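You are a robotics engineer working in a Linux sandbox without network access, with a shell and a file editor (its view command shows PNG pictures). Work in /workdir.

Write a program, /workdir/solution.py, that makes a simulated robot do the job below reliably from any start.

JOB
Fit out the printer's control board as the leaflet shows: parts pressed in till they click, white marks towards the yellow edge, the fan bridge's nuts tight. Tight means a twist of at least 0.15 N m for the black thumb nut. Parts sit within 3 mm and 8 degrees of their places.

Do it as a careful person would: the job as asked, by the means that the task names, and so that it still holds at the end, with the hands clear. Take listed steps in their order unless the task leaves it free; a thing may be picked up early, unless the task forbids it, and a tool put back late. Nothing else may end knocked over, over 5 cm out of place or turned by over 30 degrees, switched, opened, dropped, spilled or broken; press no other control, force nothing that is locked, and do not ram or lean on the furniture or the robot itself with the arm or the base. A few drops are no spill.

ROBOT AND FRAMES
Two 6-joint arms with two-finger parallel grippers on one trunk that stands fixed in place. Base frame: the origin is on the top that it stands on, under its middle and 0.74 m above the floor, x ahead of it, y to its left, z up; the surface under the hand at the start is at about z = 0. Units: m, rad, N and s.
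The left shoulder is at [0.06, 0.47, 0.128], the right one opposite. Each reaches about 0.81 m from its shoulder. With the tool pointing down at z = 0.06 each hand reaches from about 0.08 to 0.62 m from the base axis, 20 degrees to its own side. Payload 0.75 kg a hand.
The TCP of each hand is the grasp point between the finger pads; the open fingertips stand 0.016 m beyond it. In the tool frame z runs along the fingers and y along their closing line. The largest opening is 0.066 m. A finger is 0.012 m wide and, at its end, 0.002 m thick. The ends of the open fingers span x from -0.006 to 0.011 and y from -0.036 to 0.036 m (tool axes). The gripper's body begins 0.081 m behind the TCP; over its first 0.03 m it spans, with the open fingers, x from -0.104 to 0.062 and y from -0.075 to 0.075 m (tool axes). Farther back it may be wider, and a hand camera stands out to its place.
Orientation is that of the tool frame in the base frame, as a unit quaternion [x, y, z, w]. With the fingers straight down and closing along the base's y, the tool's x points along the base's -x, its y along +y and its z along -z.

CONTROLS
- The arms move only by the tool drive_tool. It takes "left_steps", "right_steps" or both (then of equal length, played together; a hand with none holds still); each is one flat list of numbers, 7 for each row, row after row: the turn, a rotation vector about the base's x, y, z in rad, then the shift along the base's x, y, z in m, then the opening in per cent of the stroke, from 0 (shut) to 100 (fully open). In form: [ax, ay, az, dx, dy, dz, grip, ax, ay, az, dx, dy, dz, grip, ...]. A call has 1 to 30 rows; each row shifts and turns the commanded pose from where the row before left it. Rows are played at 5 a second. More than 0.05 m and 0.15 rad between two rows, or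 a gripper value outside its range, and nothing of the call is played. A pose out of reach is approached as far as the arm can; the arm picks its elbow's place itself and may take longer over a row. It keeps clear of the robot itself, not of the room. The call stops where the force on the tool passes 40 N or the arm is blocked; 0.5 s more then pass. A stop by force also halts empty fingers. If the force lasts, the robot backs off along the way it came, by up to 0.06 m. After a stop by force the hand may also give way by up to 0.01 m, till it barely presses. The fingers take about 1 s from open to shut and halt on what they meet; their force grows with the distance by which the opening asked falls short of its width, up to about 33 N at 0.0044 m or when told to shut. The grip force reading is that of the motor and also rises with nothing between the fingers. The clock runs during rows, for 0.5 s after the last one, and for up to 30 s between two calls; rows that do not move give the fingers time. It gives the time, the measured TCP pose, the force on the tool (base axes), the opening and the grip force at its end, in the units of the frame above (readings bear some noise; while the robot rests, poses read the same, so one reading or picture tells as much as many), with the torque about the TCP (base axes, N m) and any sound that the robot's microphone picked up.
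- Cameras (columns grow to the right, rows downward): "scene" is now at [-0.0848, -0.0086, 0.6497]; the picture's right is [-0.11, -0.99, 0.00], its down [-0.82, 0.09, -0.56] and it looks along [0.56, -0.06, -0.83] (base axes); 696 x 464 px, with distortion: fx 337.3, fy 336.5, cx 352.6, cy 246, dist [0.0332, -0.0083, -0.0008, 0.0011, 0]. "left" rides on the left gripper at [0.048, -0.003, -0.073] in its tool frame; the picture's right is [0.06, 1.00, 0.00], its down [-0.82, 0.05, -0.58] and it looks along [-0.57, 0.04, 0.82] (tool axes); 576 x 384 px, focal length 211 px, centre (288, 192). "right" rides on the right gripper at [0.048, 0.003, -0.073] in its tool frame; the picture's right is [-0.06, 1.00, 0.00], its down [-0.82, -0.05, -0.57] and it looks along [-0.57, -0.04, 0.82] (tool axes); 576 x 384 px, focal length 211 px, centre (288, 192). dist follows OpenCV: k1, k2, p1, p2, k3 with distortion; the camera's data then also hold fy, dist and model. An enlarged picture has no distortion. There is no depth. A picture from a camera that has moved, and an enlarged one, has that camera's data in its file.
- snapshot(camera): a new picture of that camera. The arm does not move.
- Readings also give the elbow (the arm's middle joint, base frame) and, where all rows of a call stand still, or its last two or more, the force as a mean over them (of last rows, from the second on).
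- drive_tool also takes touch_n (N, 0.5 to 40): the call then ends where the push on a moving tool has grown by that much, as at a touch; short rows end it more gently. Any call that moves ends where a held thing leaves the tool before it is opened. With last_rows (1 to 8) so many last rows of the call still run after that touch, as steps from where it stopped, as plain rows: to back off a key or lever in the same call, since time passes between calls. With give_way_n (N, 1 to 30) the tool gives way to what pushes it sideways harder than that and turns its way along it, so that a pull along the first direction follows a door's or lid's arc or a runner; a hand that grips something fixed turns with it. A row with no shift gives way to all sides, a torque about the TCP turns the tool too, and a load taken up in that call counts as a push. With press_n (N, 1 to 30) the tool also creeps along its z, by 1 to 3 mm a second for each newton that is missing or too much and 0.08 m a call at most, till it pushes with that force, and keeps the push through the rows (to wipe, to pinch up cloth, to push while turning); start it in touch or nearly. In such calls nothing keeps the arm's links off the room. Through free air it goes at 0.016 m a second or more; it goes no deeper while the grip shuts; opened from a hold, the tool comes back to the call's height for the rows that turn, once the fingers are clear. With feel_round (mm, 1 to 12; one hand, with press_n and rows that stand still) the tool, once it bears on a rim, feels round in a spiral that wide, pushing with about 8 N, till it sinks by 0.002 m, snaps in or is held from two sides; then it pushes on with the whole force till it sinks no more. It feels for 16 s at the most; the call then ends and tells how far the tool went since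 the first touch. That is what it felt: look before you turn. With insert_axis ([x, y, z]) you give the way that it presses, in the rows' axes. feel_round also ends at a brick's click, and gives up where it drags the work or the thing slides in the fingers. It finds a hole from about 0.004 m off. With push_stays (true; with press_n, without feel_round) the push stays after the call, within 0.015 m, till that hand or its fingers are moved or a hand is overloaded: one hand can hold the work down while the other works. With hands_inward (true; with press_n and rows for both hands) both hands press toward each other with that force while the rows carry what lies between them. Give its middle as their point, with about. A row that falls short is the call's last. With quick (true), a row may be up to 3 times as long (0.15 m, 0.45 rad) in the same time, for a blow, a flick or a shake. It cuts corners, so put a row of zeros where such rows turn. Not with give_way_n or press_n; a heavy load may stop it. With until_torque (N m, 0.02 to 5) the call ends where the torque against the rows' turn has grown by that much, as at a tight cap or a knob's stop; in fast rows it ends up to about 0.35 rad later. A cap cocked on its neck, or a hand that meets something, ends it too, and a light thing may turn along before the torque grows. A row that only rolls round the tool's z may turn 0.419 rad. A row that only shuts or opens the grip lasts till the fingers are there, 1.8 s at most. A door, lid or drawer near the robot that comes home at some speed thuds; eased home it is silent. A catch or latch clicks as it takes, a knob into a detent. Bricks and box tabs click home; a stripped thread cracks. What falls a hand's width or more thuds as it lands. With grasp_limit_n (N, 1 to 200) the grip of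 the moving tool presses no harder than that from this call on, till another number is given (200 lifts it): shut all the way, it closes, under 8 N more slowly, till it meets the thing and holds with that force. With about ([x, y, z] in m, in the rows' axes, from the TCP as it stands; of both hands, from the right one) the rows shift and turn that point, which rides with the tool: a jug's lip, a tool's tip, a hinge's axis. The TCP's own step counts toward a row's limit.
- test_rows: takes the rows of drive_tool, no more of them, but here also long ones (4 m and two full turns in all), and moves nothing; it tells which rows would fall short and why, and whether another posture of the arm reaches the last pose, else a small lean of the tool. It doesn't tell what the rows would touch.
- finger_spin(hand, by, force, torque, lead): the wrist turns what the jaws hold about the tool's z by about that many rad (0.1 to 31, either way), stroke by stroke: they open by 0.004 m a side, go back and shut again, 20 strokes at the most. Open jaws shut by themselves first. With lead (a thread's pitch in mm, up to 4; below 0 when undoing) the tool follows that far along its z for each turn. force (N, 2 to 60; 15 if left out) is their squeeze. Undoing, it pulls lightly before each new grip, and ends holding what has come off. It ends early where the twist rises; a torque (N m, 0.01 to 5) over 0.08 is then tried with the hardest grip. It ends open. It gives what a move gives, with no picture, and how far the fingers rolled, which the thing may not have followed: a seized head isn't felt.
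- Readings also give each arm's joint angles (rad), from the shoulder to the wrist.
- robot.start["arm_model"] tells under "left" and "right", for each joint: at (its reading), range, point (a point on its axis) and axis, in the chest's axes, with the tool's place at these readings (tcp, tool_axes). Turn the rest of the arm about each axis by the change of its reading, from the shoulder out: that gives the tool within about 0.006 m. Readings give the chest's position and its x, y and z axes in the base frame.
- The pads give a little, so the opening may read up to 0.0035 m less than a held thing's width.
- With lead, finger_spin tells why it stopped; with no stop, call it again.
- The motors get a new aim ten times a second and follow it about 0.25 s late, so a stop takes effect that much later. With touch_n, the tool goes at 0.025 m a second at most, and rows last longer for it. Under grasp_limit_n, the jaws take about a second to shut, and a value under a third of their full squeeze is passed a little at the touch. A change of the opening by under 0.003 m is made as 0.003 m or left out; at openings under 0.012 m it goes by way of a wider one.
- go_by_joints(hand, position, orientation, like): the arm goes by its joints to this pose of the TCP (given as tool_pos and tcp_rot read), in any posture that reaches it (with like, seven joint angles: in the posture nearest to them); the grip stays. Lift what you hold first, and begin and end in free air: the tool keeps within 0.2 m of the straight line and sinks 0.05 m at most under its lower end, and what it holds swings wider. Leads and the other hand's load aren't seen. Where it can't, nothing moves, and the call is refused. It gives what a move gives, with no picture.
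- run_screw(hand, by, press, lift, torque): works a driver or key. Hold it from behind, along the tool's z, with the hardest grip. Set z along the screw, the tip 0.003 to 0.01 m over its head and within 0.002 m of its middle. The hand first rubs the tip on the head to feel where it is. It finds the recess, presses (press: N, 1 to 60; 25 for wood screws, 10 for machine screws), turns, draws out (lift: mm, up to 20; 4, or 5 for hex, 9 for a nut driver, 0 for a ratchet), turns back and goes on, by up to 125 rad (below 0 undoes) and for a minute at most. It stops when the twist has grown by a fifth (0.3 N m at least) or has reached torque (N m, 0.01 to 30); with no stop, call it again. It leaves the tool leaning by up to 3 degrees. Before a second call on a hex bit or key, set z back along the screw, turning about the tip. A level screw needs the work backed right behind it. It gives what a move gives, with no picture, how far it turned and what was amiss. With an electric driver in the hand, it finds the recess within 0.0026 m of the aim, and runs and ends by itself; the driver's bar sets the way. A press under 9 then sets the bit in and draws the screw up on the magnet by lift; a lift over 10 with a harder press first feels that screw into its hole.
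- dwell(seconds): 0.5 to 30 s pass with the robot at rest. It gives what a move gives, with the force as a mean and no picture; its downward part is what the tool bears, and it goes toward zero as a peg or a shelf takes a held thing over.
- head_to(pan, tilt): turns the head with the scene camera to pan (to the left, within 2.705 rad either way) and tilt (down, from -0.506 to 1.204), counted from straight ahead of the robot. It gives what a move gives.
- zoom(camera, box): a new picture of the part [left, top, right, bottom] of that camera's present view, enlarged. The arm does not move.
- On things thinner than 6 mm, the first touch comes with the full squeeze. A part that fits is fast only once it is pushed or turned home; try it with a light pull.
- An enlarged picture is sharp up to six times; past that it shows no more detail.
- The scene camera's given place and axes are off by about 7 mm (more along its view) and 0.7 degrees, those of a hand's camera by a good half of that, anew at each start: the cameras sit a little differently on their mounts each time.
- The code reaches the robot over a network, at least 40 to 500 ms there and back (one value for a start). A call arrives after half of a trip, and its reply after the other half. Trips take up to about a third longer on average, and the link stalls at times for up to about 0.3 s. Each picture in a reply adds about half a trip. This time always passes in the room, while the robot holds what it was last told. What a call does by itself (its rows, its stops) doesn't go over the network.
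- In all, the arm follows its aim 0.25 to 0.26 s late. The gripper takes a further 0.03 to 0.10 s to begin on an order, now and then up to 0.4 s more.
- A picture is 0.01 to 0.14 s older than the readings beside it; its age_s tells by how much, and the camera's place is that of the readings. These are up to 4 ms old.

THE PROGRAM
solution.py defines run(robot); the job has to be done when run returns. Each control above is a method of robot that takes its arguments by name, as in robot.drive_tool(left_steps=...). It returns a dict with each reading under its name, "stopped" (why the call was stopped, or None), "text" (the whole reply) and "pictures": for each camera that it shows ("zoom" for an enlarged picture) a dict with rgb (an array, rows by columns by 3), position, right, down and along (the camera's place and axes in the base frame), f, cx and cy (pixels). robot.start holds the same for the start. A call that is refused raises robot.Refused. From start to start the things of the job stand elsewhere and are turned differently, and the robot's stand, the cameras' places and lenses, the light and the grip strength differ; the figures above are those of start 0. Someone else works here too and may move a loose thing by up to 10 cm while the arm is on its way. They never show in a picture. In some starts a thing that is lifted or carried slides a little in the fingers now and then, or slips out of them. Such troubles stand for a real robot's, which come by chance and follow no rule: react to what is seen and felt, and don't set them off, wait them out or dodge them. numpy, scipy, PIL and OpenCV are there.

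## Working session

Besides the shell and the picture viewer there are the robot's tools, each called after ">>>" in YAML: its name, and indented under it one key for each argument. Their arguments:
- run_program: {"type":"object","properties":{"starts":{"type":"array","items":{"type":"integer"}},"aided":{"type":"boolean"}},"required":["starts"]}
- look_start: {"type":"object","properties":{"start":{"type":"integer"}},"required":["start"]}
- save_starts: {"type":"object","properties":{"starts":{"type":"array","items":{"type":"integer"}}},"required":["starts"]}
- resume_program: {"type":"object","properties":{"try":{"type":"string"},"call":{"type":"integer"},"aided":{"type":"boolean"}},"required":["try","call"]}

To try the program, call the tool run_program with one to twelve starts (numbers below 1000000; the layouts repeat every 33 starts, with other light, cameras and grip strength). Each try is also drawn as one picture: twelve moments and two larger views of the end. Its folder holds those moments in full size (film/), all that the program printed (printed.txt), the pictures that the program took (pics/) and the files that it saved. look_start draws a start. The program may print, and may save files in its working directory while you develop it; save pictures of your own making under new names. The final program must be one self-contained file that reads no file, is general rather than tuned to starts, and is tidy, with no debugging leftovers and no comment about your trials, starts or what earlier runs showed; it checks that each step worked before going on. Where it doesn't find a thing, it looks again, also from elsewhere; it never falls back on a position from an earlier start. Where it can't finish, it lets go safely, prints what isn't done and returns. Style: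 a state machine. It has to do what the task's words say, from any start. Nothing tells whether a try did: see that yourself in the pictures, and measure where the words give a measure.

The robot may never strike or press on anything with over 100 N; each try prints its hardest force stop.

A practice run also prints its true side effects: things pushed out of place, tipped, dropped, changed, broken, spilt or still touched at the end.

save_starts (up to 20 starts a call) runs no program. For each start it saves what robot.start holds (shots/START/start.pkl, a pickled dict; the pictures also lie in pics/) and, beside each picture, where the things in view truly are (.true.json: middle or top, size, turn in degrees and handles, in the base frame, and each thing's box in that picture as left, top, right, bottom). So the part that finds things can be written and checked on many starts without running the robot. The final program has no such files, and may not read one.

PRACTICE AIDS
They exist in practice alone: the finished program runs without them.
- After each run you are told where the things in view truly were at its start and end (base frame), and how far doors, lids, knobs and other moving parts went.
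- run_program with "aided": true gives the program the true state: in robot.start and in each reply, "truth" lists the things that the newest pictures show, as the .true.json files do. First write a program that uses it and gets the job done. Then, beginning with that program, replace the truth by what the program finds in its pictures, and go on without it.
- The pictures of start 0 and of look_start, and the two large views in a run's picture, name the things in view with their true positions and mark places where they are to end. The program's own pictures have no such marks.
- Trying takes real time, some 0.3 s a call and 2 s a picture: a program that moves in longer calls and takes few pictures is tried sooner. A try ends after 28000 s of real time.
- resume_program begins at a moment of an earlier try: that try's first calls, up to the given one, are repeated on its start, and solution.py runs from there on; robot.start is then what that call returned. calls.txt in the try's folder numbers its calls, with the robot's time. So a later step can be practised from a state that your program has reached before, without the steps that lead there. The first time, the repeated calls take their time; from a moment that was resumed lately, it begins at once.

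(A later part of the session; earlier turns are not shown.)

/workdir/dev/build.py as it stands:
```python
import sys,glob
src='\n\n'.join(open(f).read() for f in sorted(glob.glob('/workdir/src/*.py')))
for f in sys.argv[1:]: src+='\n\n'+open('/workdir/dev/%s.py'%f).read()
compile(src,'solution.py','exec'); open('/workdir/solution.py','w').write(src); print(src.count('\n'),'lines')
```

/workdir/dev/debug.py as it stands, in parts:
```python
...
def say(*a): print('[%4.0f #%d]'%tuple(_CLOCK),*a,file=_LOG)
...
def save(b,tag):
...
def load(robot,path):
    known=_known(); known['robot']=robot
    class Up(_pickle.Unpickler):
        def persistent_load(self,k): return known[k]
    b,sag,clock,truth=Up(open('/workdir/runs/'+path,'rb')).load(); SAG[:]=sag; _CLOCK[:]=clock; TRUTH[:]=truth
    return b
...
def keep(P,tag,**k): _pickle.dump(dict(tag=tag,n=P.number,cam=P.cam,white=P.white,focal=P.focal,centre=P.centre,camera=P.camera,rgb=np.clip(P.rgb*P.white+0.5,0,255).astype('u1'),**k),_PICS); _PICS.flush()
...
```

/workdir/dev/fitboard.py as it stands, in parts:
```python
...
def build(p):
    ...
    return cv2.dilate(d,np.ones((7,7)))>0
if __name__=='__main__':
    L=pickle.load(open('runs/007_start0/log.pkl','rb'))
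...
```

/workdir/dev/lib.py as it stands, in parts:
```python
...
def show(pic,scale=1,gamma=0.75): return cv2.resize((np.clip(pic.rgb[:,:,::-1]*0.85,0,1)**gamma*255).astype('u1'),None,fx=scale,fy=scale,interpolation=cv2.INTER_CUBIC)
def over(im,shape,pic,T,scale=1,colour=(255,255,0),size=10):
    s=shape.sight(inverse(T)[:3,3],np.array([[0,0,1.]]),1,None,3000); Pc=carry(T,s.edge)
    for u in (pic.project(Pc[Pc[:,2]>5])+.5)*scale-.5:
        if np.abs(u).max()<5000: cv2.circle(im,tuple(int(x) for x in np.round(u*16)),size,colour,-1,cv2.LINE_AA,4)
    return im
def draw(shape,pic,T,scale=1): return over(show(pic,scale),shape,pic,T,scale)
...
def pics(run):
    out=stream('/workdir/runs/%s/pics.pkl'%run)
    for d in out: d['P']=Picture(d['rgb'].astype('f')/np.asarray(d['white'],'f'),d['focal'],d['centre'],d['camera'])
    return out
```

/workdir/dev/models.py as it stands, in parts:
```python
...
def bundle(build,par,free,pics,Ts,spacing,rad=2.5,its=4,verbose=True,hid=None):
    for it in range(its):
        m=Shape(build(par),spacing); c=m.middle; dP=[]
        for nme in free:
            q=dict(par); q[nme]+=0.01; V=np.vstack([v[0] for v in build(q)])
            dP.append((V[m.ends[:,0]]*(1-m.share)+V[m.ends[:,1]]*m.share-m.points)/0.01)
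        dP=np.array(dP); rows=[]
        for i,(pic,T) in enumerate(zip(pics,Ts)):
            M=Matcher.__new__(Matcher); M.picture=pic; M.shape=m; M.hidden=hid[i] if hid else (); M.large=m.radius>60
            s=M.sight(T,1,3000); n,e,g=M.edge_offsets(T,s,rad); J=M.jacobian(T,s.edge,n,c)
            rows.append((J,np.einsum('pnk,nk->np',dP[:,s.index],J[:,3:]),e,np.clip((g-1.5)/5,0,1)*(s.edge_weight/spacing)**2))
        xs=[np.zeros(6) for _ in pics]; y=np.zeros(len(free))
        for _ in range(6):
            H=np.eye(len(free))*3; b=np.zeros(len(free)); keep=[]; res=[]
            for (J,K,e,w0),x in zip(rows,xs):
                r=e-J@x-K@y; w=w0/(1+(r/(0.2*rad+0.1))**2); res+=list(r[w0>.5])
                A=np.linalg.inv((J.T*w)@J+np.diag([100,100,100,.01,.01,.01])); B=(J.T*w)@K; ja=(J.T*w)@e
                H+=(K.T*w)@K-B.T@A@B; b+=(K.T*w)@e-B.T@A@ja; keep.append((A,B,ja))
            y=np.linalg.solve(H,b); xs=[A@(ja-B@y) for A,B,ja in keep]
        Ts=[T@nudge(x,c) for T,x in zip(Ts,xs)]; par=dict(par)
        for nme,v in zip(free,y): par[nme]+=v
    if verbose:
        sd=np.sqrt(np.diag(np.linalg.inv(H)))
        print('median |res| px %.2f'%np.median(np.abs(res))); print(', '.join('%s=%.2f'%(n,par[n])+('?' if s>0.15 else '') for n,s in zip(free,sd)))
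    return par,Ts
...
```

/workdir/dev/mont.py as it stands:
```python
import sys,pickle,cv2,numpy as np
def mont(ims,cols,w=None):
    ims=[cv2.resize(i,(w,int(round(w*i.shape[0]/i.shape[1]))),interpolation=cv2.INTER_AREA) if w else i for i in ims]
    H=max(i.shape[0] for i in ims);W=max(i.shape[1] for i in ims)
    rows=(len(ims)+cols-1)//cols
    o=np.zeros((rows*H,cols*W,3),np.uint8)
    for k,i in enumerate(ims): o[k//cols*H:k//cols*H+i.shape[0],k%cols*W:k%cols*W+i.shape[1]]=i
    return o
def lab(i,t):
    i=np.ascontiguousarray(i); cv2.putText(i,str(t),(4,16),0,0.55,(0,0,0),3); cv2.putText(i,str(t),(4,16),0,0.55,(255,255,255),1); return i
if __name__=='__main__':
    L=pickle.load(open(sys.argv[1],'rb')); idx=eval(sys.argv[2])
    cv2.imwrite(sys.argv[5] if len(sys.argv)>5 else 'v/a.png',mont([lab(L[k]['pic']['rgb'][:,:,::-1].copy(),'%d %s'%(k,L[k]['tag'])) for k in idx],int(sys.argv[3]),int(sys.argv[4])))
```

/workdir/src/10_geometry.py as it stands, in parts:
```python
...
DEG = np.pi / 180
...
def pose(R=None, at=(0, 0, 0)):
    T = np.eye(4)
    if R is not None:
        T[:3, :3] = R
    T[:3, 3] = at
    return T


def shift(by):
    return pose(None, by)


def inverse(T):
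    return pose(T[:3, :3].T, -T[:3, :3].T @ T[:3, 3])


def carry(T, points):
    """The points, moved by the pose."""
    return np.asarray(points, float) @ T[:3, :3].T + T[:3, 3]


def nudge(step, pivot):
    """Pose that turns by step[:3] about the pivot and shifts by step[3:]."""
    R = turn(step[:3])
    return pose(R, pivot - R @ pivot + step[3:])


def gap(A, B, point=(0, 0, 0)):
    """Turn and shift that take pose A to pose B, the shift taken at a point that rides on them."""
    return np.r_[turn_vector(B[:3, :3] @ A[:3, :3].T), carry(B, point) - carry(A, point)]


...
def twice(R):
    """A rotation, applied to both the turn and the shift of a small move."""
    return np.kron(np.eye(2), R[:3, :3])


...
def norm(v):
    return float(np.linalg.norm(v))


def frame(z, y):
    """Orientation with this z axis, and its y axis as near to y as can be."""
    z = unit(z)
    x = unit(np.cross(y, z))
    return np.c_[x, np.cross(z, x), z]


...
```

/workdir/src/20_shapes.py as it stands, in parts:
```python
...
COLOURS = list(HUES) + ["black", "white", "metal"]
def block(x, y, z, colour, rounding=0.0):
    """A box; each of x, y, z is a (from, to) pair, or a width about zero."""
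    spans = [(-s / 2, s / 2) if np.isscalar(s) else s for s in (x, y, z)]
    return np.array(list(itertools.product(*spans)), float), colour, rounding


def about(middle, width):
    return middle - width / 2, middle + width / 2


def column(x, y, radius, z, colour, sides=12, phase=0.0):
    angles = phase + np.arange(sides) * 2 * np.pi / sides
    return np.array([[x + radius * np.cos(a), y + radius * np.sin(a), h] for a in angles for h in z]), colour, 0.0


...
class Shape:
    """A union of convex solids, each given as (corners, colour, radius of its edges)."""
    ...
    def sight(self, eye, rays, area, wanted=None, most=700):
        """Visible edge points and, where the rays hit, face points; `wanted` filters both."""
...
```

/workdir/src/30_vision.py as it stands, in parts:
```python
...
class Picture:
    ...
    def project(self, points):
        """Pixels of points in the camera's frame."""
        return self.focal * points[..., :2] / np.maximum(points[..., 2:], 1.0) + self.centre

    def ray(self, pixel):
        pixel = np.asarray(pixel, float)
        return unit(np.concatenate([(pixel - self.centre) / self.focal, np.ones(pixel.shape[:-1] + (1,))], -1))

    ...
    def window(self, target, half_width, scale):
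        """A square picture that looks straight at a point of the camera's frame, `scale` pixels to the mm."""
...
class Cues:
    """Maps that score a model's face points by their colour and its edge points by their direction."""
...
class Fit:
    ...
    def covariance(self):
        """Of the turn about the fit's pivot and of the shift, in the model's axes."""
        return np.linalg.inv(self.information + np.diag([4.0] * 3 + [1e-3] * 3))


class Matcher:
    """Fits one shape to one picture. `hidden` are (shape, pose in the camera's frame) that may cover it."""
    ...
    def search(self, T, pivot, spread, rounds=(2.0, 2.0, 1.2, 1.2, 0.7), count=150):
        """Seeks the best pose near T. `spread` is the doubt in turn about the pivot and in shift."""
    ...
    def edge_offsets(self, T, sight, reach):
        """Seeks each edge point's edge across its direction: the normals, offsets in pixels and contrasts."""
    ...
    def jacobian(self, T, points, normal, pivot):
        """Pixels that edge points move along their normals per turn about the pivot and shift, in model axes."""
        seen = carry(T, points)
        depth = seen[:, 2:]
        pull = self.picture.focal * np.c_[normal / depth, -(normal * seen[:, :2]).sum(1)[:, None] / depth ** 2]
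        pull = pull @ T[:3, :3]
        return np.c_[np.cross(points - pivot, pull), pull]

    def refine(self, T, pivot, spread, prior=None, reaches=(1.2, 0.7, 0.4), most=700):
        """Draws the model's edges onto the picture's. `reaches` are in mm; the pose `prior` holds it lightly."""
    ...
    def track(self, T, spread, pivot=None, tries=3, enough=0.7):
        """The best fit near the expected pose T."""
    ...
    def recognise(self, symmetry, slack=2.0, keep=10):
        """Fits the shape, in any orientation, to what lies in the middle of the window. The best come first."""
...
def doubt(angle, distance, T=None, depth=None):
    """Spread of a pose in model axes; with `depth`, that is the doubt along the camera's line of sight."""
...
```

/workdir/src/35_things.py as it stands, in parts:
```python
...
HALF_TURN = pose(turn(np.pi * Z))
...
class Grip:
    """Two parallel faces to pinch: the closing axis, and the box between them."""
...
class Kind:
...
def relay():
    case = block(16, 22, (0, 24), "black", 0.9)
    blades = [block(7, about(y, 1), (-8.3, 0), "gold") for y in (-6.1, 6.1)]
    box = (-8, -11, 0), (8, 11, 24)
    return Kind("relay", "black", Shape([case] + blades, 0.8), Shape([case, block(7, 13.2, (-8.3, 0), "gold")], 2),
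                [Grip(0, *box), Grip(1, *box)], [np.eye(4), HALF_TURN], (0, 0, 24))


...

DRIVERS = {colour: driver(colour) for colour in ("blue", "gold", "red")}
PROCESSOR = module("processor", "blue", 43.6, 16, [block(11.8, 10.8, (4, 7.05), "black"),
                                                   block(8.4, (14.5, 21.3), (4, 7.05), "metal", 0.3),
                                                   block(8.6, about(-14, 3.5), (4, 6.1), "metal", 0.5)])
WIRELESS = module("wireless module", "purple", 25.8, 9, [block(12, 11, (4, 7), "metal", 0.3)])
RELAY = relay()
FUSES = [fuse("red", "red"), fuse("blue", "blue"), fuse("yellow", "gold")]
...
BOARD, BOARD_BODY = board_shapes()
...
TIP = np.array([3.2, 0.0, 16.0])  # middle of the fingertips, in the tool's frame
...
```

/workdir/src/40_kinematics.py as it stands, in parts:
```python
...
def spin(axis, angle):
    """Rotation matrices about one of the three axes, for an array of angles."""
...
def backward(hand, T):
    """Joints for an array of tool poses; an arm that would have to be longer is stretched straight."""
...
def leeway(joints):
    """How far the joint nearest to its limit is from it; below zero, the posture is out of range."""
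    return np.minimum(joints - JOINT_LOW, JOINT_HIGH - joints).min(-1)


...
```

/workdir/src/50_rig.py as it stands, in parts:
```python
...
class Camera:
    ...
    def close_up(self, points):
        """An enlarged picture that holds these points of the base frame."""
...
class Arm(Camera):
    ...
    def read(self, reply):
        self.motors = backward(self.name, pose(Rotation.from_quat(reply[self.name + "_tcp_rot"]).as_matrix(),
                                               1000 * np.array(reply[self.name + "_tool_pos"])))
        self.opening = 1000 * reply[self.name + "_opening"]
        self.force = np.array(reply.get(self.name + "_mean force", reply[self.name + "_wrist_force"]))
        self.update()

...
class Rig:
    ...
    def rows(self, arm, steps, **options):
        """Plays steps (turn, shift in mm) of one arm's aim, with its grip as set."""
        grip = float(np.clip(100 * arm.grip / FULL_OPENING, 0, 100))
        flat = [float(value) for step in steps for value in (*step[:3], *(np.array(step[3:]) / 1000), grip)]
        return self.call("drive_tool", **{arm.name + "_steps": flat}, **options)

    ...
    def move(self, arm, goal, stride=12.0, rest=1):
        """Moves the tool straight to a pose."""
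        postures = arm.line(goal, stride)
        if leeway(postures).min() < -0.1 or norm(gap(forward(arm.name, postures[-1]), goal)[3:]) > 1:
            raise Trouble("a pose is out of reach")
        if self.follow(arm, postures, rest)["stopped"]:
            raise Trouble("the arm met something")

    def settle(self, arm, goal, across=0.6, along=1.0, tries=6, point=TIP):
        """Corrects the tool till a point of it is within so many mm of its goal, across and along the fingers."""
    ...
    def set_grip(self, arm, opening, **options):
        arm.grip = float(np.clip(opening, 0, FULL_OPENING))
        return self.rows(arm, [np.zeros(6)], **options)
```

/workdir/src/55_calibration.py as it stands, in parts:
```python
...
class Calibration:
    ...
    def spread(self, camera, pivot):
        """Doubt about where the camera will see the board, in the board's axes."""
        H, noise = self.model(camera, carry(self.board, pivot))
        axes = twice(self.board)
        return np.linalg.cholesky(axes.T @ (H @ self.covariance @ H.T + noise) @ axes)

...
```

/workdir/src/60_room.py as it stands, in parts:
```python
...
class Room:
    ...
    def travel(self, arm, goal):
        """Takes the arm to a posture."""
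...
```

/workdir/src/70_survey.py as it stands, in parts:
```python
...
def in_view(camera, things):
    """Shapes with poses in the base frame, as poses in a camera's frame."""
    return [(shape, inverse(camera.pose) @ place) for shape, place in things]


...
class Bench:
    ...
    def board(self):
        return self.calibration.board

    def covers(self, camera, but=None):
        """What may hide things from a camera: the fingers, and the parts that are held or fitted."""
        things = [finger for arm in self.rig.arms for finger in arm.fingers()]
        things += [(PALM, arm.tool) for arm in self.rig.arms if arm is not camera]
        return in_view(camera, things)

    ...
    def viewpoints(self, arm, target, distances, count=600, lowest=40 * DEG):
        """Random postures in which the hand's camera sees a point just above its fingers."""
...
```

```bash
cd /workdir && python3 - <<'E'
exec(open('dev/lib.py').read())
L=pics('014_start0')
def cr(k,box,s): 
    x,y,X_,Y_=box; return lab(cv2.resize(L[k]['rgb'][y:Y_,x:X_,::-1],None,fx=s,fy=s,interpolation=cv2.INTER_CUBIC),k)
for k in (17,28,10,4): print(k,L[k]['focal'],norm(L[k]['camera'][:3,3]-L[k]['target']),L[k]['rgb'].shape)
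cv2.imwrite('v/a.png',mont([cr(17,(190,0,400,140),3),cr(28,(220,140,430,280),3),cr(10,(160,135,370,275),3),cr(4,(60,160,270,320),3)],2))
E
```

```text
17 1267.1 167.15910668283757 (384, 576, 3)
28 1267.1 162.92870016474413 (384, 576, 3)
10 633.5 150.62314102424656 (384, 576, 3)
4 750.9 164.9163997857964 (384, 576, 3)
```

View /workdir/v/a.png

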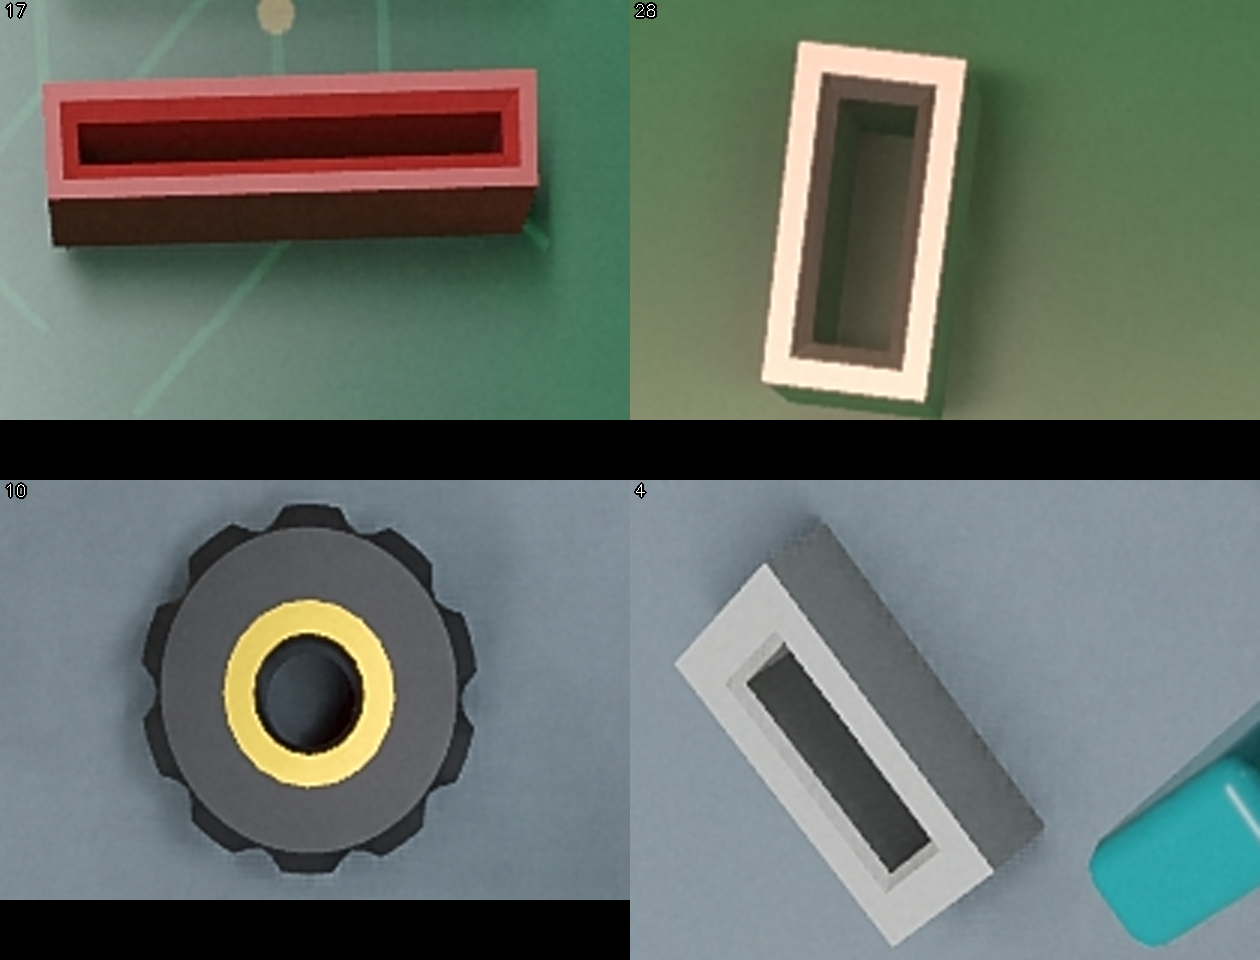

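```bash
cd /workdir && cat > dev/fit3.py <<'E'
exec(open('/workdir/dev/lib.py').read())
def bundle2(build,par,free,pics,T0s,spacing,rads=(12,8,5,3,2),sd=(0.003,0.5),hid=None):
    Ts=list(T0s)
    for rad in rads:
      for it in range(2):
        m=Shape(build(par),spacing); c=m.middle; dP=[]
        for nme in free:
            q=dict(par); q[nme]+=0.01; V=np.vstack([v[0] for v in build(q)])
            dP.append((V[m.ends[:,0]]*(1-m.share)+V[m.ends[:,1]]*m.share-m.points)/0.01)
        dP=np.array(dP); rows=[]; Pr=np.diag(1/np.array([sd[0]]*3+[sd[1]]*3)**2)*30
        for i,(pic,T) in enumerate(zip(pics,Ts)):
            M=Matcher.__new__(Matcher); M.picture=pic; M.shape=m; M.hidden=hid[i] if hid else (); M.large=m.radius>60
            s=M.sight(T,1,3000); n,e,g=M.edge_offsets(T,s,rad); J=M.jacobian(T,s.edge,n,c)
            rows.append((J,np.einsum('pnk,nk->np',dP[:,s.index],J[:,3:]),e,np.clip((g-1.5)/5,0,1)*(s.edge_weight/spacing)**2,gap(np.eye(4),inverse(T)@T0s[i],c)))
        xs=[np.zeros(6) for _ in pics]; y=np.zeros(len(free))
        for _ in range(6):
            H=np.eye(len(free))*3; b=np.zeros(len(free)); keep=[]; res=[]
            for (J,K,e,w0,back),x in zip(rows,xs):
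                r=e-J@x-K@y; w=w0/(1+(r/(0.2*rad+0.1))**2); res+=list(r[w0>.5])
                A=np.linalg.inv((J.T*w)@J+Pr); B=(J.T*w)@K; ja=(J.T*w)@e+Pr@back
                H+=(K.T*w)@K-B.T@A@B; b+=(K.T*w)@e-B.T@A@ja; keep.append((A,B,ja))
            y=np.linalg.solve(H,b); xs=[A@(ja-B@y) for A,B,ja in keep]
        Ts=[T@nudge(x,c) for T,x in zip(Ts,xs)]; par=dict(par)
        for nme,v in zip(free,y): par[nme]+=v
    s=np.sqrt(np.diag(np.linalg.inv(H)))
    print('median |res| px %.2f'%np.median(np.abs(res))); print(', '.join('%s=%.2f'%(n,par[n])+('?' if q>0.15 else '') for n,q in zip(free,s)))
    return par,Ts
def moved(S,T): return [(carry(T,c),col,r) for c,col,r in S]
L=pics('014_start0')
def go(idx,build,par,fixed=(),spacing=0.5,rads=(20,12,8,5,3,2),frame_=None):
    P=[L[k]['P'] for k in idx]; T0=[inverse(p.camera)@(L[k]['board'] if frame_ is None else frame_) for p,k in zip(P,idx)]
    par,Ts=bundle2(build,par,[k for k in par if k not in fixed],P,T0,spacing,rads)
    sh=Shape(build(par),spacing*1.5); return [draw(sh,p,T) for p,T in zip(P,Ts)]
ims=[]
if __name__=='__main__':
  def stick(p):
    return moved([block(p['x'],p['y'],(p['z0'],p['z1']),'teal',p['r']),block(p['hx'],p['hy'],(p['m'],p['hz']),'white')],pose(spin(2,p['yaw']*DEG),(p['X'],p['Y'],0)))
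  ims+=go(range(1,6),stick,dict(X=-92,Y=-304,yaw=0,x=16,y=7,z0=-44,z1=-16,r=1.5,hx=17,hy=10.5,hz=-45,m=-54),['r'])
  def nut(p):
    return [column(p['X'],p['Y'],p['R'],(p['z0'],p['z1']),'black',40),column(p['X'],p['Y'],p['Rt'],(p['z1'],p['z2']),'black',20),column(p['X'],p['Y'],p['Rb'],(p['z2'],p['z2']+.05),'gold',16),column(p['X'],p['Y'],p['Rh'],(p['z2'],p['z2']+.1),'black',12)]
  ims+=go(range(10,14),nut,dict(X=377.6,Y=-305.4,R=11,z0=8,z1=21,z2=22,Rt=9.8,Rb=5.6,Rh=3.6),frame_=np.eye(4),rads=(40,30,20,12,8,5,3,2))
  def holders(p):
    S=[block(about(p['aX'],p['ax']),about(p['a%d'%k],p['ay']),(p['m'],p['az']),'white') for k in range(3)]
    return S+[block(about(p['bX'],p['bx']),about(p['b%d'%k],p['by%d'%(k//2)]),(p['m'],p['bz']),'white') for k in range(4)]
  ims+=go([14,15,16,19,20],holders,dict(aX=-92,ax=23,ay=10,a0=-156,a1=-196,a2=-236,az=-47,m=-54,bX=-31,bx=15,by0=19,by1=26,b0=-156,b1=-212,b2=-267,b3=-322,bz=-46),spacing=1,rads=(12,8,5,3,2))[:2]
  def bridge(p):
    S=[block(p['w'],p['l'],(0,p['t']),'white')]
    for s in(-1,1): S+=[block(p['f'],about(s*p['fy'],p['f']),(p['t'],p['h']),'black',.3),column(0,s*p['fy'],p['hub'],(p['h'],p['h']+.1),'white',12),column(0,s*p['hy'],p['hr'],(p['t'],p['t']+.1),'black',12)]
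    return moved(S,pose(spin(2,p['yaw']*DEG),(p['X'],p['Y'],p['Z'])))
  ims+=go(range(21,28),bridge,dict(X=385,Y=245,Z=8,yaw=0,w=46,l=216,t=3,f=40,fy=26,h=15,hub=7,hy=95,hr=3.5),spacing=1,frame_=np.eye(4),rads=(10,8,5,3,2))[-3:]
  cv2.imwrite('v/a.png',mont(ims,4,440))
E
python3 dev/fit3.py
```

```text
median |res| px 0.55
X=-89.66, Y=-301.38, yaw=9.83?, x=19.16, y=2.01, z0=-49.93?, z1=-15.14, hx=22.12, hy=8.35, hz=-47.98, m=-53.26
median |res| px 0.42
X=382.71, Y=-303.01, R=11.26, z0=6.61, z1=20.25, z2=21.73?, Rt=2.80?, Rb=6.19?, Rh=8.09?
median |res| px 0.21
aX=-91.79, ax=25.48, ay=12.30, a0=-155.72, a1=-195.90, a2=-235.89, az=-48.99, m=-55.34, bX=-31.47, bx=18.38, by0=22.54, by1=30.38?, b0=-155.72, b1=-210.82, b2=-265.93, b3=-321.41?, bz=-47.32
median |res| px 0.21
X=391.26, Y=243.87, Z=11.33, yaw=-0.41, w=45.91, l=217.70?, t=0.05, f=39.81, fy=30.05, h=9.89, hub=8.04, hy=95.79?, hr=3.17
```

View /workdir/v/a.png

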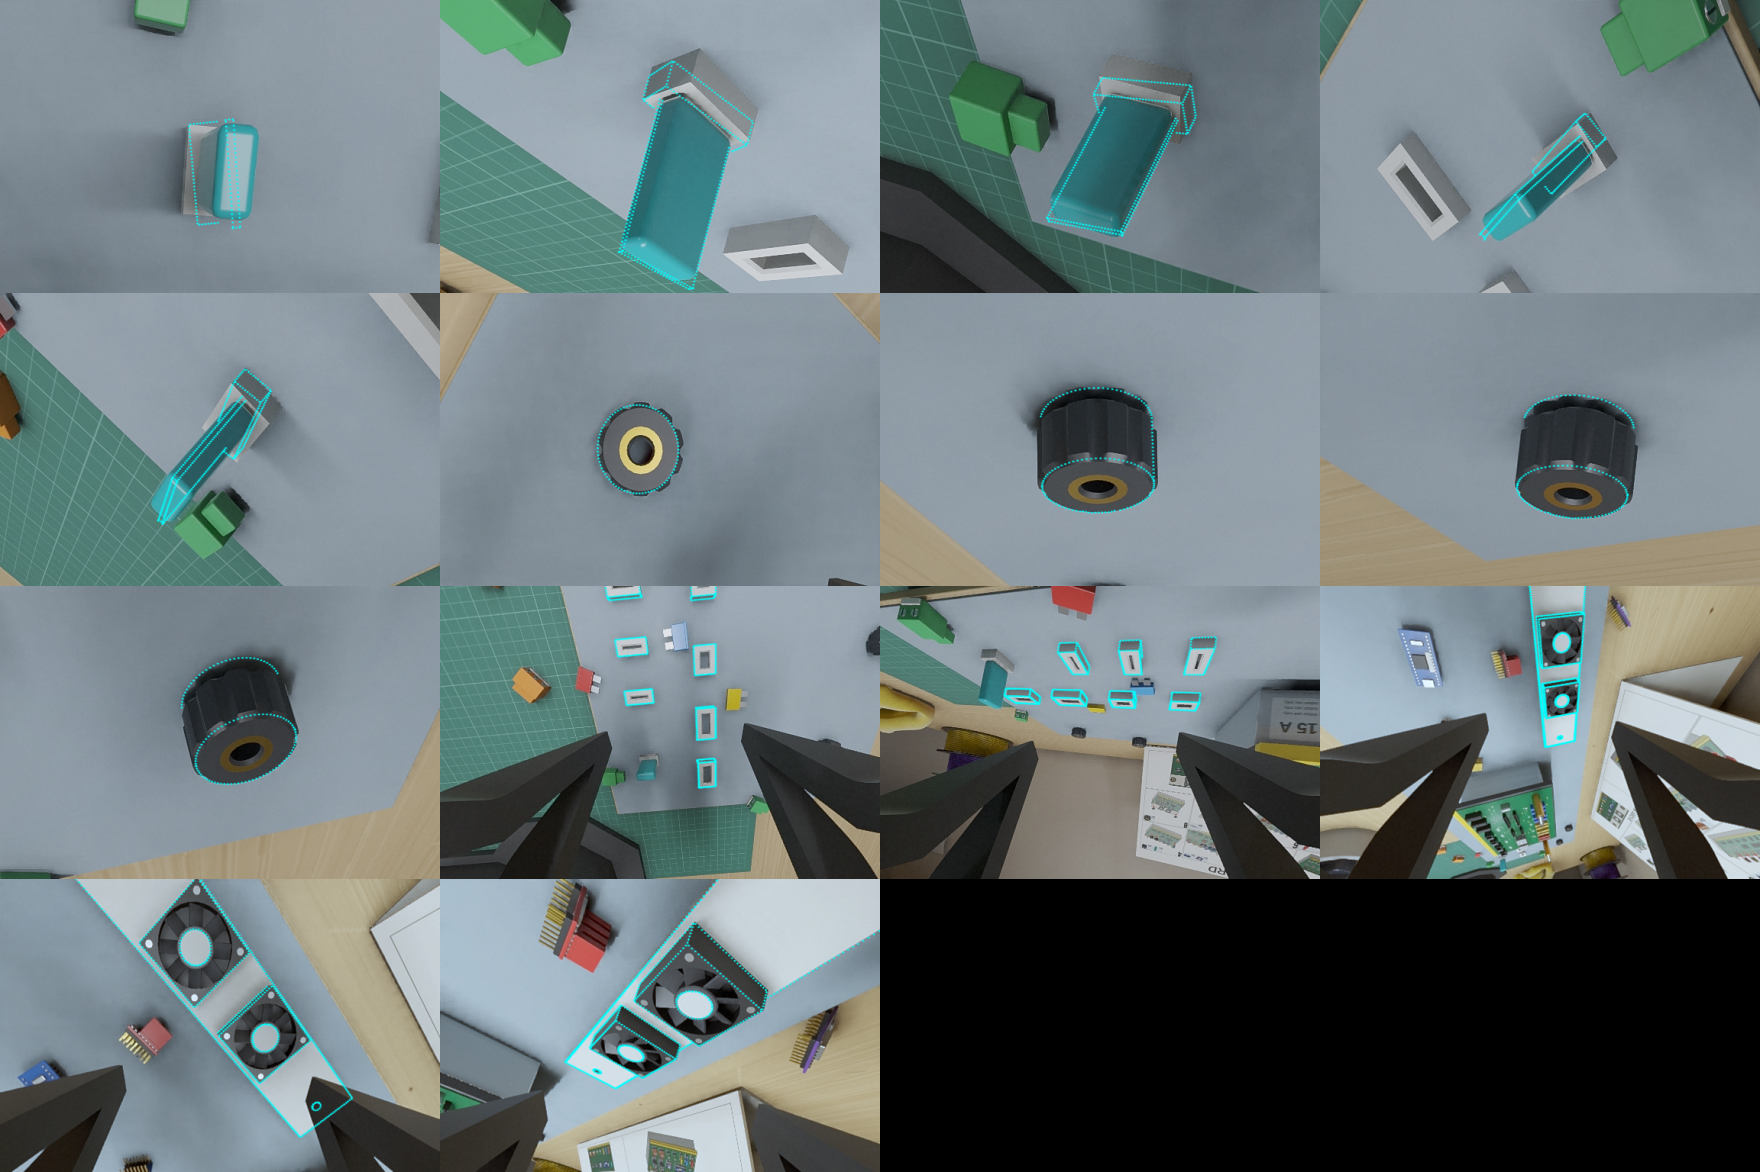

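```bash
cd /workdir && cat > /tmp/t.py <<'E'
__name__='x'
exec(open('/workdir/dev/fit3.py').read())
def stick(p):
    return moved([block(p['x'],p['y'],(p['z0'],p['z1']),'teal',p['r'])],pose(spin(2,p['yaw']*DEG),(p['X'],p['Y'],0)))+[block(about(p['HX'],p['hx']),about(p['HY'],p['hy']),(p['m'],p['hz']),'white')]
ims+=go(range(1,6),stick,dict(X=-91.8,Y=-301,HX=-91.8,HY=-301,yaw=0,x=18,y=8,z0=-45,z1=-13,r=1.8,hx=20,hy=13,hz=-46,m=-55),['r'],rads=(14,10,8,5,3,2))
def nut(p):
    low=column(p['X'],p['Y'],p['R'],(p['z0'],p['z1']),'black',20); top=column(p['X'],p['Y'],p['Rt'],(p['z2'],),'black',20)
    return [(np.vstack([low[0],top[0]]),'black',0),column(p['X'],p['Y'],p['Rb'],(p['z2'],p['z2']+.05),'gold',16),column(p['X'],p['Y'],p['Rh'],(p['z2'],p['z2']+.1),'black',12)]
ims+=go(range(10,14),nut,dict(X=382.7,Y=-303,R=12,z0=8,z1=20.2,z2=21.5,Rt=10.8,Rb=6.1,Rh=3.9),frame_=np.eye(4),rads=(6,5,3,2))
d=L[25]; P=d['P']
for k in (25,26,21):
  P=L[k]['P']; im=show(P)
  for t in json.load(open('shots/0/pics/000_scene.true.json'))['things']:
    u=P.project(carry(inverse(P.camera),1000*np.array(t['centre']))); 
    if np.abs(u).max()<1000: cv2.circle(im,tuple(int(x) for x in u),3,(255,0,255),-1)
  ims.append(im)
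cv2.imwrite('v/a.png',mont(ims,4,440))
E
python3 /tmp/t.py
```

```text
median |res| px 0.37
X=-90.16, Y=-301.08, HX=-89.98, HY=-301.12, yaw=-1.48?, x=16.89, y=7.69, z0=-49.29?, z1=-14.23, hx=19.56, hy=13.68, hz=-48.49, m=-55.47
median |res| px 0.28
X=382.45, Y=-302.89, R=11.99, z0=7.65, z1=20.06, z2=21.29, Rt=10.41, Rb=6.01, Rh=3.95
```

View /workdir/v/a.png

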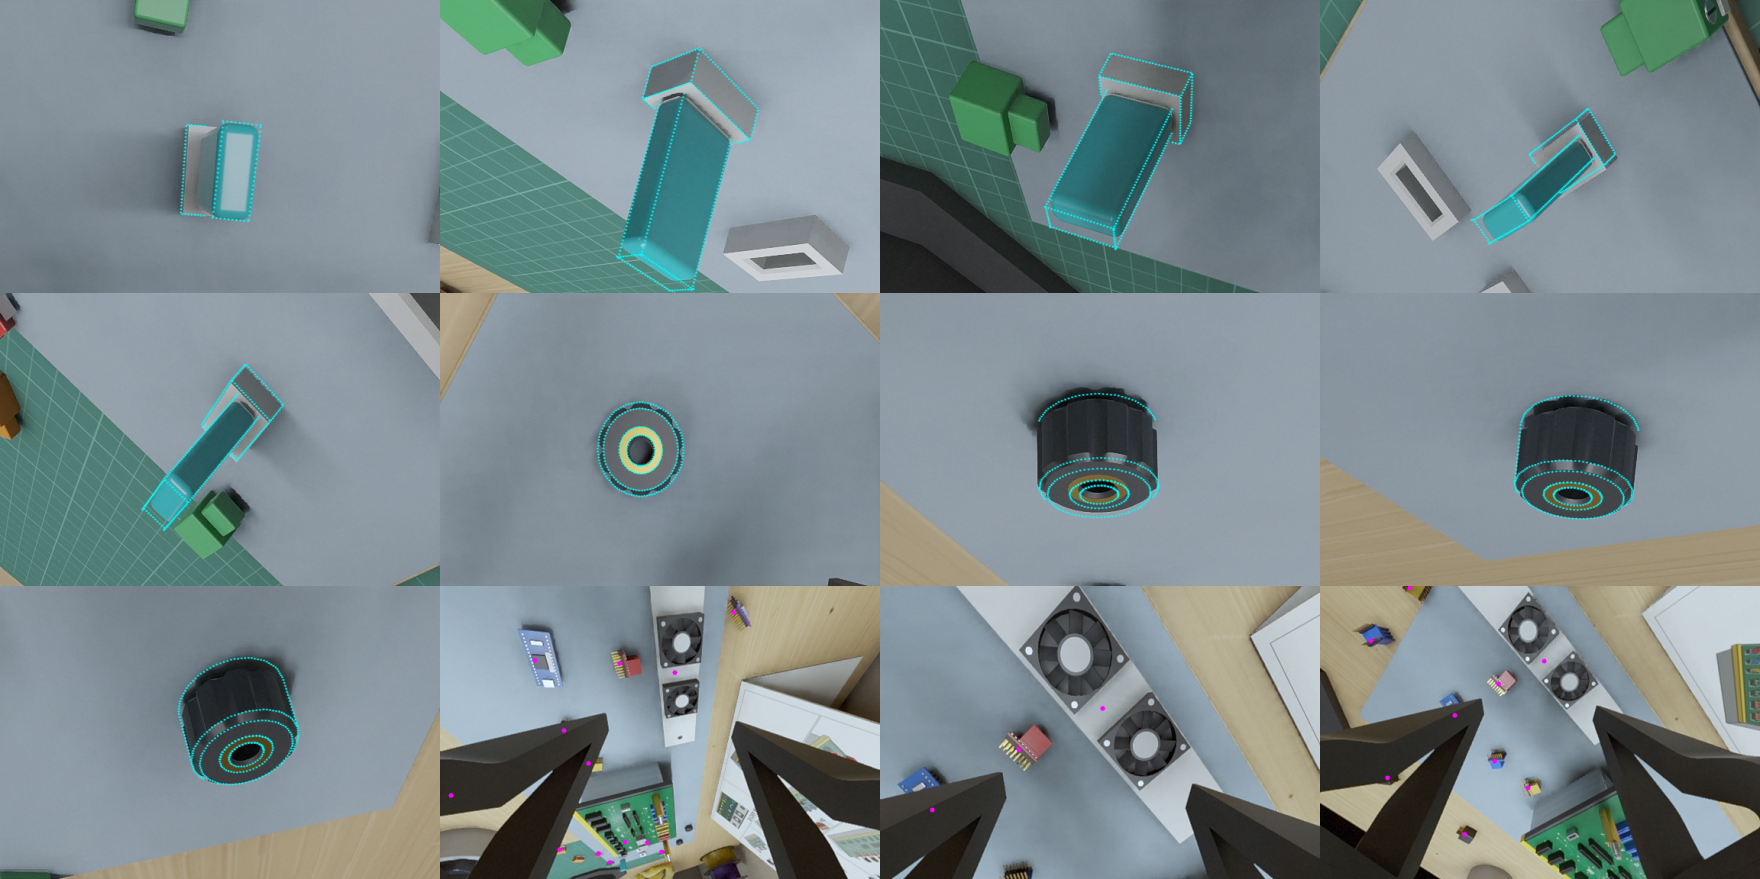

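```bash
cd /workdir
python3 - <<'E'
import re
p='/workdir/src/35_things.py'; s=open(p).read()
s=s.replace('''DRIVERS = {colour''','''def stick():
    solids = [block(17, 7.6, (0, 31.5), "teal", 1.6), block(8.4, 2.5, (-6.5, 0), "metal", 0.5)]
    box = (-8.5, -3.8, 1), (8.5, 3.8, 30.5)
    return Kind("stick", "teal", Shape(solids, 0.8), Shape(solids, 2), [Grip(0, *box), Grip(1, *box)],
                [np.eye(4), HALF_TURN], (0, 0, 31.5))


DRIVERS = {colour''').replace("RELAY = relay()","STICK, RELAY = stick(), relay()")
open(p,'w').write(s)
E
cat > dev/x3.py <<'E'
class Part:
    def __init__(self, kind, place, covariance):
        self.kind, self.place, self.covariance, self.holder = kind, place, covariance, None
    @property
    def pose(self): return self.place if self.holder is None else self.holder.tool @ self.place
    @property
    def held(self): return self.place
def blob(P,shape,colour,near,margin=16):
    W,B=P.window(near,shape.radius+margin,2.0)
    m=cv2.GaussianBlur(Cues(W).sharp[COLOURS.index(colour)],(0,0),1.5)>0.1
    n,lb,st,ce=cv2.connectedComponentsWithStats(m.astype('u1'))
    if n<2: return near
    k=1+np.argmax(st[1:,4]*np.exp(-((ce[1:]-W.centre)**2).sum(1)/2/20**2))
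    return B[:3,:3]@W.ray(ce[k])*norm(near)
def locate(P,kind,near,hidden,keep=10):
    shape=kind.shape; near=blob(P,shape,kind.colour,near)
    M=Matcher(P,shape,near,hidden); fits=[]
    for T in M.recognise(kind.symmetry,keep=keep):
        sp=doubt(0.16,1.5,T,0.04*norm(near))
        T=M.search(T,shape.middle,sp,(2.0,1.2,1.2,0.7),100)
        fits.append(M.refine(T,shape.middle,sp,most=400))
    fits.sort(key=lambda f:-f.score); out=[]
    for f in fits[:2]:
        for S in ([np.eye(4),HALF_TURN] if len(kind.symmetry)==1 else [np.eye(4)]):
            out.append(M.track(f.pose@S,doubt(0.07,1.0,f.pose,0.03*norm(near)),tries=1))
    return sorted(out+fits[:1],key=lambda f:-f.score)
def cube(p,h): return p+h*np.array(list(itertools.product((-1,1),(-1,1),(-.6,.6))))
def find(b,arm,kind,target):
    target=np.array(target,float); ps=b.viewpoints(arm,target,(130,160),1500,55*DEG)
    b.room.travel(arm,ps[np.argmin(np.abs(ps-arm.joints).max(1))])
    P=arm.close_up(cube(target,kind.shape.radius+8)); f=locate(P,kind,carry(inverse(arm.pose),target),b.covers(arm))[0]
    D=doubt(0.02,0.7,f.pose,2); part=Part(kind,arm.pose@f.pose,D@D.T); keep(P,'find',T=f.pose,kind=kind.name); say('found',part.pose[:3].ravel()); return part
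def watch(b,cam,part,P=None,tag='watch'):
    shape=part.kind.shape
    if P is None: P=cam.close_up(cube(carry(part.pose,shape.middle),shape.radius+2))
    T=inverse(cam.pose)@part.pose
    noise=np.diag([0.004]*3+[0.1 if cam is part.holder else 0.7]*3)**2
    f=Matcher(P,shape,carry(T,shape.middle),b.covers(cam)).track(T,1.5*np.linalg.cholesky(part.covariance+noise))
    keep(P,tag,T=f.pose,kind=part.kind.name)
    D=doubt(0,0,T,0.005*norm(T[:3,3])); C=f.covariance+noise+D@D.T
    K=part.covariance@np.linalg.inv(part.covariance+C)
    part.place=part.place@nudge(K@gap(np.eye(4),inverse(T)@f.pose,shape.middle),shape.middle); part.covariance=part.covariance-K@part.covariance
    return f
def grasp_pose(axis,z,tips): 
    R=frame(z,axis); return pose(R,np.array(tips)-R@TIP)
def pick(b,arm,part,options,width):
    rig=b.rig
    G=max(options,key=lambda G:leeway(backward(arm.name,part.pose@G)))
    arm.grip=width+12
    b.room.travel(arm,backward(arm.name,shift(25*Z)@part.pose@G@shift(-20*Z)))
    rig.move(arm,part.pose@G@shift(-16*Z)); watch(b,arm,part)
    rig.move(arm,part.pose@G,5); rig.settle(arm,part.pose@G,1.0,1.0)
    say('at grasp',gap(part.pose@G,arm.tool,TIP),'open',arm.opening)
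    r=rig.set_grip(arm,0); say('shut',arm.opening,r['left_finger_force'],arm.force)
    part.place,part.holder=inverse(arm.tool)@part.pose,arm; arm.load=part; part.covariance=np.diag([0.05]*3+[1]*3)**2
    rig.move(arm,shift(35*Z)@arm.tool,10); watch(b,arm,part,tag='held'); say('in hand vs plan',twice(G).T@gap(np.eye(4),G@part.place,carry(G,TIP)),arm.opening)
def sight_socket(b,arm,part,seat):
    at=carry(b.board@seat,(0,0,0)); P=arm.close_up(np.vstack([cube(at,32),carry(part.pose,part.kind.shape.hull)]))
    watch(b,arm,part,P,'over'); pivot=seat[:3,3]
    hid=b.covers(arm)+in_view(arm,[(part.kind.body,part.pose)])
    f=Matcher(P,BOARD,None,hid).track(inverse(arm.pose)@b.board,1.5*b.calibration.spread(arm,pivot),pivot,tries=3,enough=0.5)
    keep(P,'board',T=f.pose,kind='board')
    S=arm.pose@f.pose@seat; g=gap(np.eye(4),inverse(S)@part.pose,(0,0,-part.kind.stem)); say('part rel socket',g[:3]/DEG,g[3:]); return S
def status(arm,part,S,tag,r=None):
    g=gap(np.eye(4),inverse(S)@part.pose,(0,0,-part.kind.stem)); say(tag,g[:3]/DEG,g[3:],'F',arm.force,'open %.1f'%arm.opening)
def run(robot):
    b=load(robot,'014_start0/state_cal.pkl'); rig=b.rig; L,R=rig.arms
    L.grip=50
    part=find(b,L,PROCESSOR,(270,274,15))
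    pick(b,L,part,[grasp_pose(s*X,-Z,(0,0,0.5)) for s in(-1,1)],20.6)
    seat=shift((0,48,7.91)); S=b.board@seat
    goal=lambda h:S@shift(h*Z)@inverse(part.place)
    b.room.travel(L,backward(L.name,goal(70)))
    rig.move(L,goal(14)); S=sight_socket(b,L,part,seat)
    rig.move(L,goal(9),4); rig.settle(L,goal(9),0.5,1.0); S=sight_socket(b,L,part,seat)
    save(b,'over'); b.part,b.S=part,S; save(b,'over')
    rig.settle(L,goal(8),0.5,1.0); status(L,part,S,'settled')
    for h in (6,4,2,0,-2,-4,-6,-8,-10):
        r=rig.rows(L,[np.r_[0,0,0,0,0,-2],np.zeros(6),np.zeros(6)]); status(L,part,S,'cmd %d'%h)
    sight_socket(b,L,part,seat)
E
python3 dev/build.py debug x3
```

```text
1506 lines
```

>>> resume_program:
  try: "014_start0"
  call: 43
  aided: true

```text
start 0: the program ran to its end; ended at 156 s after 34 calls; force stops 0; side effects: cb base is still touched; picture: runs/015_start0/film.png
truly, at the start (base frame, m): fan bridge middle [0.385, 0.245, 0.016], turned -90.0 degrees; blue driver module middle [0.255, 0.2, 0.016], turned -123.0 degrees; blue driver module middle [0.261, 0.388, 0.012], turned 67.0 degrees; gold driver module middle [0.259, 0.14, 0.016], turned -19.0 degrees; gold driver module middle [0.334, 0.378, 0.012], turned 90.0 degrees; red driver module middle [0.333, 0.262, 0.016], turned 0.0 degrees; processor module middle [0.265, 0.274, 0.015], turned 78.0 degrees; wireless module middle [0.446, 0.289, 0.009], turned 135.0 degrees; plug-in relay middle [0.082, 0.29, 0.008], turned -135.0 degrees; plug-in relay middle [0.082, 0.13, 0.008], turned 13.0 degrees; red fuse middle [0.152, -0.218, 0.011], turned 135.0 degrees; blue fuse middle [0.232, -0.191, 0.011], turned -176.0 degrees; yellow fuse middle [0.285, -0.245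, 0.011], turned -3.0 degrees; green terminal block middle [0.316, -0.367, 0.015], turned -116.0 degrees; green terminal block middle [0.155, -0.313, 0.015], turned -96.0 degrees; orange terminal block middle [0.091, -0.132, 0.007], turned 165.0 degrees
truly, at the end (base frame, m): fan bridge middle [0.385, 0.245, 0.016], turned -90.0 degrees; blue driver module middle [0.255, 0.2, 0.016], turned -123.0 degrees; blue driver module middle [0.261, 0.388, 0.012], turned 67.0 degrees; gold driver module middle [0.259, 0.14, 0.016], turned -19.0 degrees; gold driver module middle [0.334, 0.378, 0.012], turned 90.0 degrees; red driver module middle [0.333, 0.262, 0.016], turned 0.0 degrees; processor module middle [0.197, 0.318, 0.015], turned 77.0 degrees; wireless module middle [0.446, 0.289, 0.009], turned 135.0 degrees; plug-in relay middle [0.082, 0.29, 0.008], turned -135.0 degrees; plug-in relay middle [0.082, 0.13, 0.008], turned 13.0 degrees; red fuse middle [0.152, -0.218, 0.011], turned 134.0 degrees; blue fuse middle [0.232, -0.191, 0.011], turned -177.0 degrees; yellow fuse middle [0.285, -0.245, 0.011], turned -3.0 degrees; green terminal block middle [0.316, -0.367, 0.015], turned -116.0 degrees; green terminal block middle [0.155, -0.313, 0.015], turned -96.0 degrees; orange terminal block middle [0.091, -0.132, 0.007], turned 165.0 degrees
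```

```bash
cd /workdir && cat runs/015_start0/log.txt | cut -c1-230; cat >> dev/lib.py <<'E'
KIND={k.name:k for v in list(globals().values()) for k in (v.values() if isinstance(v,dict) else v if isinstance(v,list) else [v]) if isinstance(k,Kind)}
def sheet(run,sel=None,cols=4,w=440,out='v/a.png'):
    L=pics(run); ims=[]
    for k,d in enumerate(L):
        if sel is not None and k not in sel: continue
        im=show(d['P'])
        if 'T' in d: over(im,BOARD if d['kind']=='board' else KIND[d['kind']].shape,d['P'],d['T'])
        ims.append(lab(im,'%d #%d %s'%(k,d['n'],d['tag'])))
    cv2.imwrite('/workdir/'+out,mont(ims,cols,w)); print(len(L),'pictures')
E
python3 -c "
exec(open('dev/lib.py').read()); sheet('015_start0',cols=3)"
```

```text
[ 107 #45]    track left 45 processor e 0.66 c 0.92 seen 291 moved [ 0.   -0.16 -0.02] [ 0.02 -0.05  0.04] sd [0.67 1.01 0.31] [0.28 0.48 0.73]
[ 107 #45]    track left 45 processor e 0.46 c 0.79 seen 297 moved [-0.06  0.16  0.01] [-0.    0.04  0.02] sd [0.75 1.14 0.35] [0.3  0.51 0.78]
[ 107 #45]    track left 45 processor e 0.65 c 0.92 seen 291 moved [-0.18 -0.55  0.05] [ 0.13 -0.24  0.33] sd [0.68 1.   0.32] [0.28 0.48 0.73]
[ 107 #45]    track left 45 processor e 0.46 c 0.79 seen 296 moved [0.03 0.47 0.03] [-0.06  0.13  0.16] sd [0.77 1.15 0.36] [0.3  0.51 0.79]
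[ 107 #45] found [ -0.97  -0.23   0.02 271.64   0.23  -0.97   0.01 273.97   0.01   0.01   1.    13.06]
[ 113 #48]    track left 48 processor e 0.01 c 0.28 seen 259 moved [-0.09 -0.05 -0.49] [-1.37  0.67 -0.53] sd [ 5.03 20.33  3.41] [1.82 1.62 4.18]
[ 116 #50] at grasp [-0.   -0.    0.    0.13 -0.09 -0.36] open 33.0
[ 118 #51] shut 0.0 25.7 [-1.71  1.86  0.6 ]
[ 120 #53]    track left 53 processor e 0.01 c 0.20 seen 116 moved [-0.34 -0.28 -0.68] [-0.36  0.28  0.07] sd [13.92 17.73  6.85] [2.47 3.26 4.43]
[ 120 #53] in hand vs plan [ 0.01  0.    0.   -0.08 -0.23 -0.33] 0.0
[ 130 #57]    track left 57 processor e 0.23 c 0.18 seen 122 moved [ 1.12  2.04 -0.16] [-0.94  0.42 -0.85] sd [8.78 4.98 1.06] [0.3  1.16 1.52]
[ 130 #57]    track left 57 BOARD e 0.87 c 0.90 seen 536 moved [ 0.04 -0.09 -0.11] [-0.43 -0.46 -1.04] sd [0.15 0.1  0.05] [0.06 0.04 0.09]
[ 130 #57] part rel socket [ 1.41  1.43 -0.05] [-1.28  3.34  8.73]
[ 139 #65]    track left 65 processor e 0.10 c 0.19 seen 121 moved [0.13 0.06 0.14] [-0.07 -0.09  0.15] sd [ 6.82 14.2   2.39] [1.57 1.82 3.81]
[ 139 #65]    track left 65 BOARD e 0.87 c 0.90 seen 500 moved [ 0.06 -0.05 -0.03] [-0.33 -0.33 -1.14] sd [0.15 0.11 0.05] [0.06 0.04 0.1 ]
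[ 139 #65] part rel socket [ 0.29 -0.11 -0.2 ] [0.46 1.02 8.51]
[ 139 #65] saved over
[ 139 #65] saved over
[ 142 #67] settled [-0.21 -0.11  0.02] [-0.09 -0.48  8.14] F [0.4 0.2 1.2] open 0.0
[ 144 #68] cmd 6 [-0.21 -0.1   0.01] [-0.1  -0.08  7.14] F [ 0.61 -0.7   1.47] open 0.0
[ 145 #69] cmd 4 [-0.2  -0.1  -0.01] [0.59 0.03 5.14] F [ 0.03 -0.18  2.08] open 0.0
[ 147 #70] cmd 2 [-0.04  0.07 -0.03] [0.24 1.33 2.48] F [ 0.46 -0.64  1.4 ] open 0.0
[ 148 #71] cmd 0 [-0.21 -0.09  0.02] [0.57 0.84 1.33] F [ 0.07 -0.32  1.65] open 0.0
[ 150 #72] cmd -2 [-0.21 -0.08  0.  ] [ 0.15  1.14 -0.47] F [-0.02  0.03  1.74] open 0.0
[ 151 #73] cmd -4 [-0.21 -0.08 -0.1 ] [ 0.61  0.63 -3.08] F [-0.1  -0.21  1.45] open 0.0
[ 152 #74] cmd -6 [-0.21 -0.07 -0.11] [ 1.    0.54 -4.69] F [-0.15 -0.39  1.58] open 0.0
[ 154 #75] cmd -8 [-0.21 -0.07 -0.06] [ 0.67  0.43 -6.59] F [ 0.14 -0.42  1.59] open 0.0
[ 155 #76] cmd -10 [-0.21 -0.06 -0.08] [ 0.66  0.73 -8.49] F [-0.07 -0.57  2.68] open 0.0
[ 155 #77]    track left 77 processor e 0.22 c 0.18 seen 119 moved [-0.07  1.06 -0.16] [-0.32 -0.08  0.13] sd [11.37  5.46  1.57] [0.5  0.95 2.96]
[ 155 #77]    track left 77 BOARD e 0.85 c 0.89 seen 424 moved [ 0.07 -0.09 -0.07] [-0.42 -0.32 -1.11] sd [0.16 0.11 0.05] [0.05 0.05 0.1 ]
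[ 155 #77] part rel socket [-0.7   0.92 -0.22] [ 0.51  0.51 -8.26]
9 pictures
```

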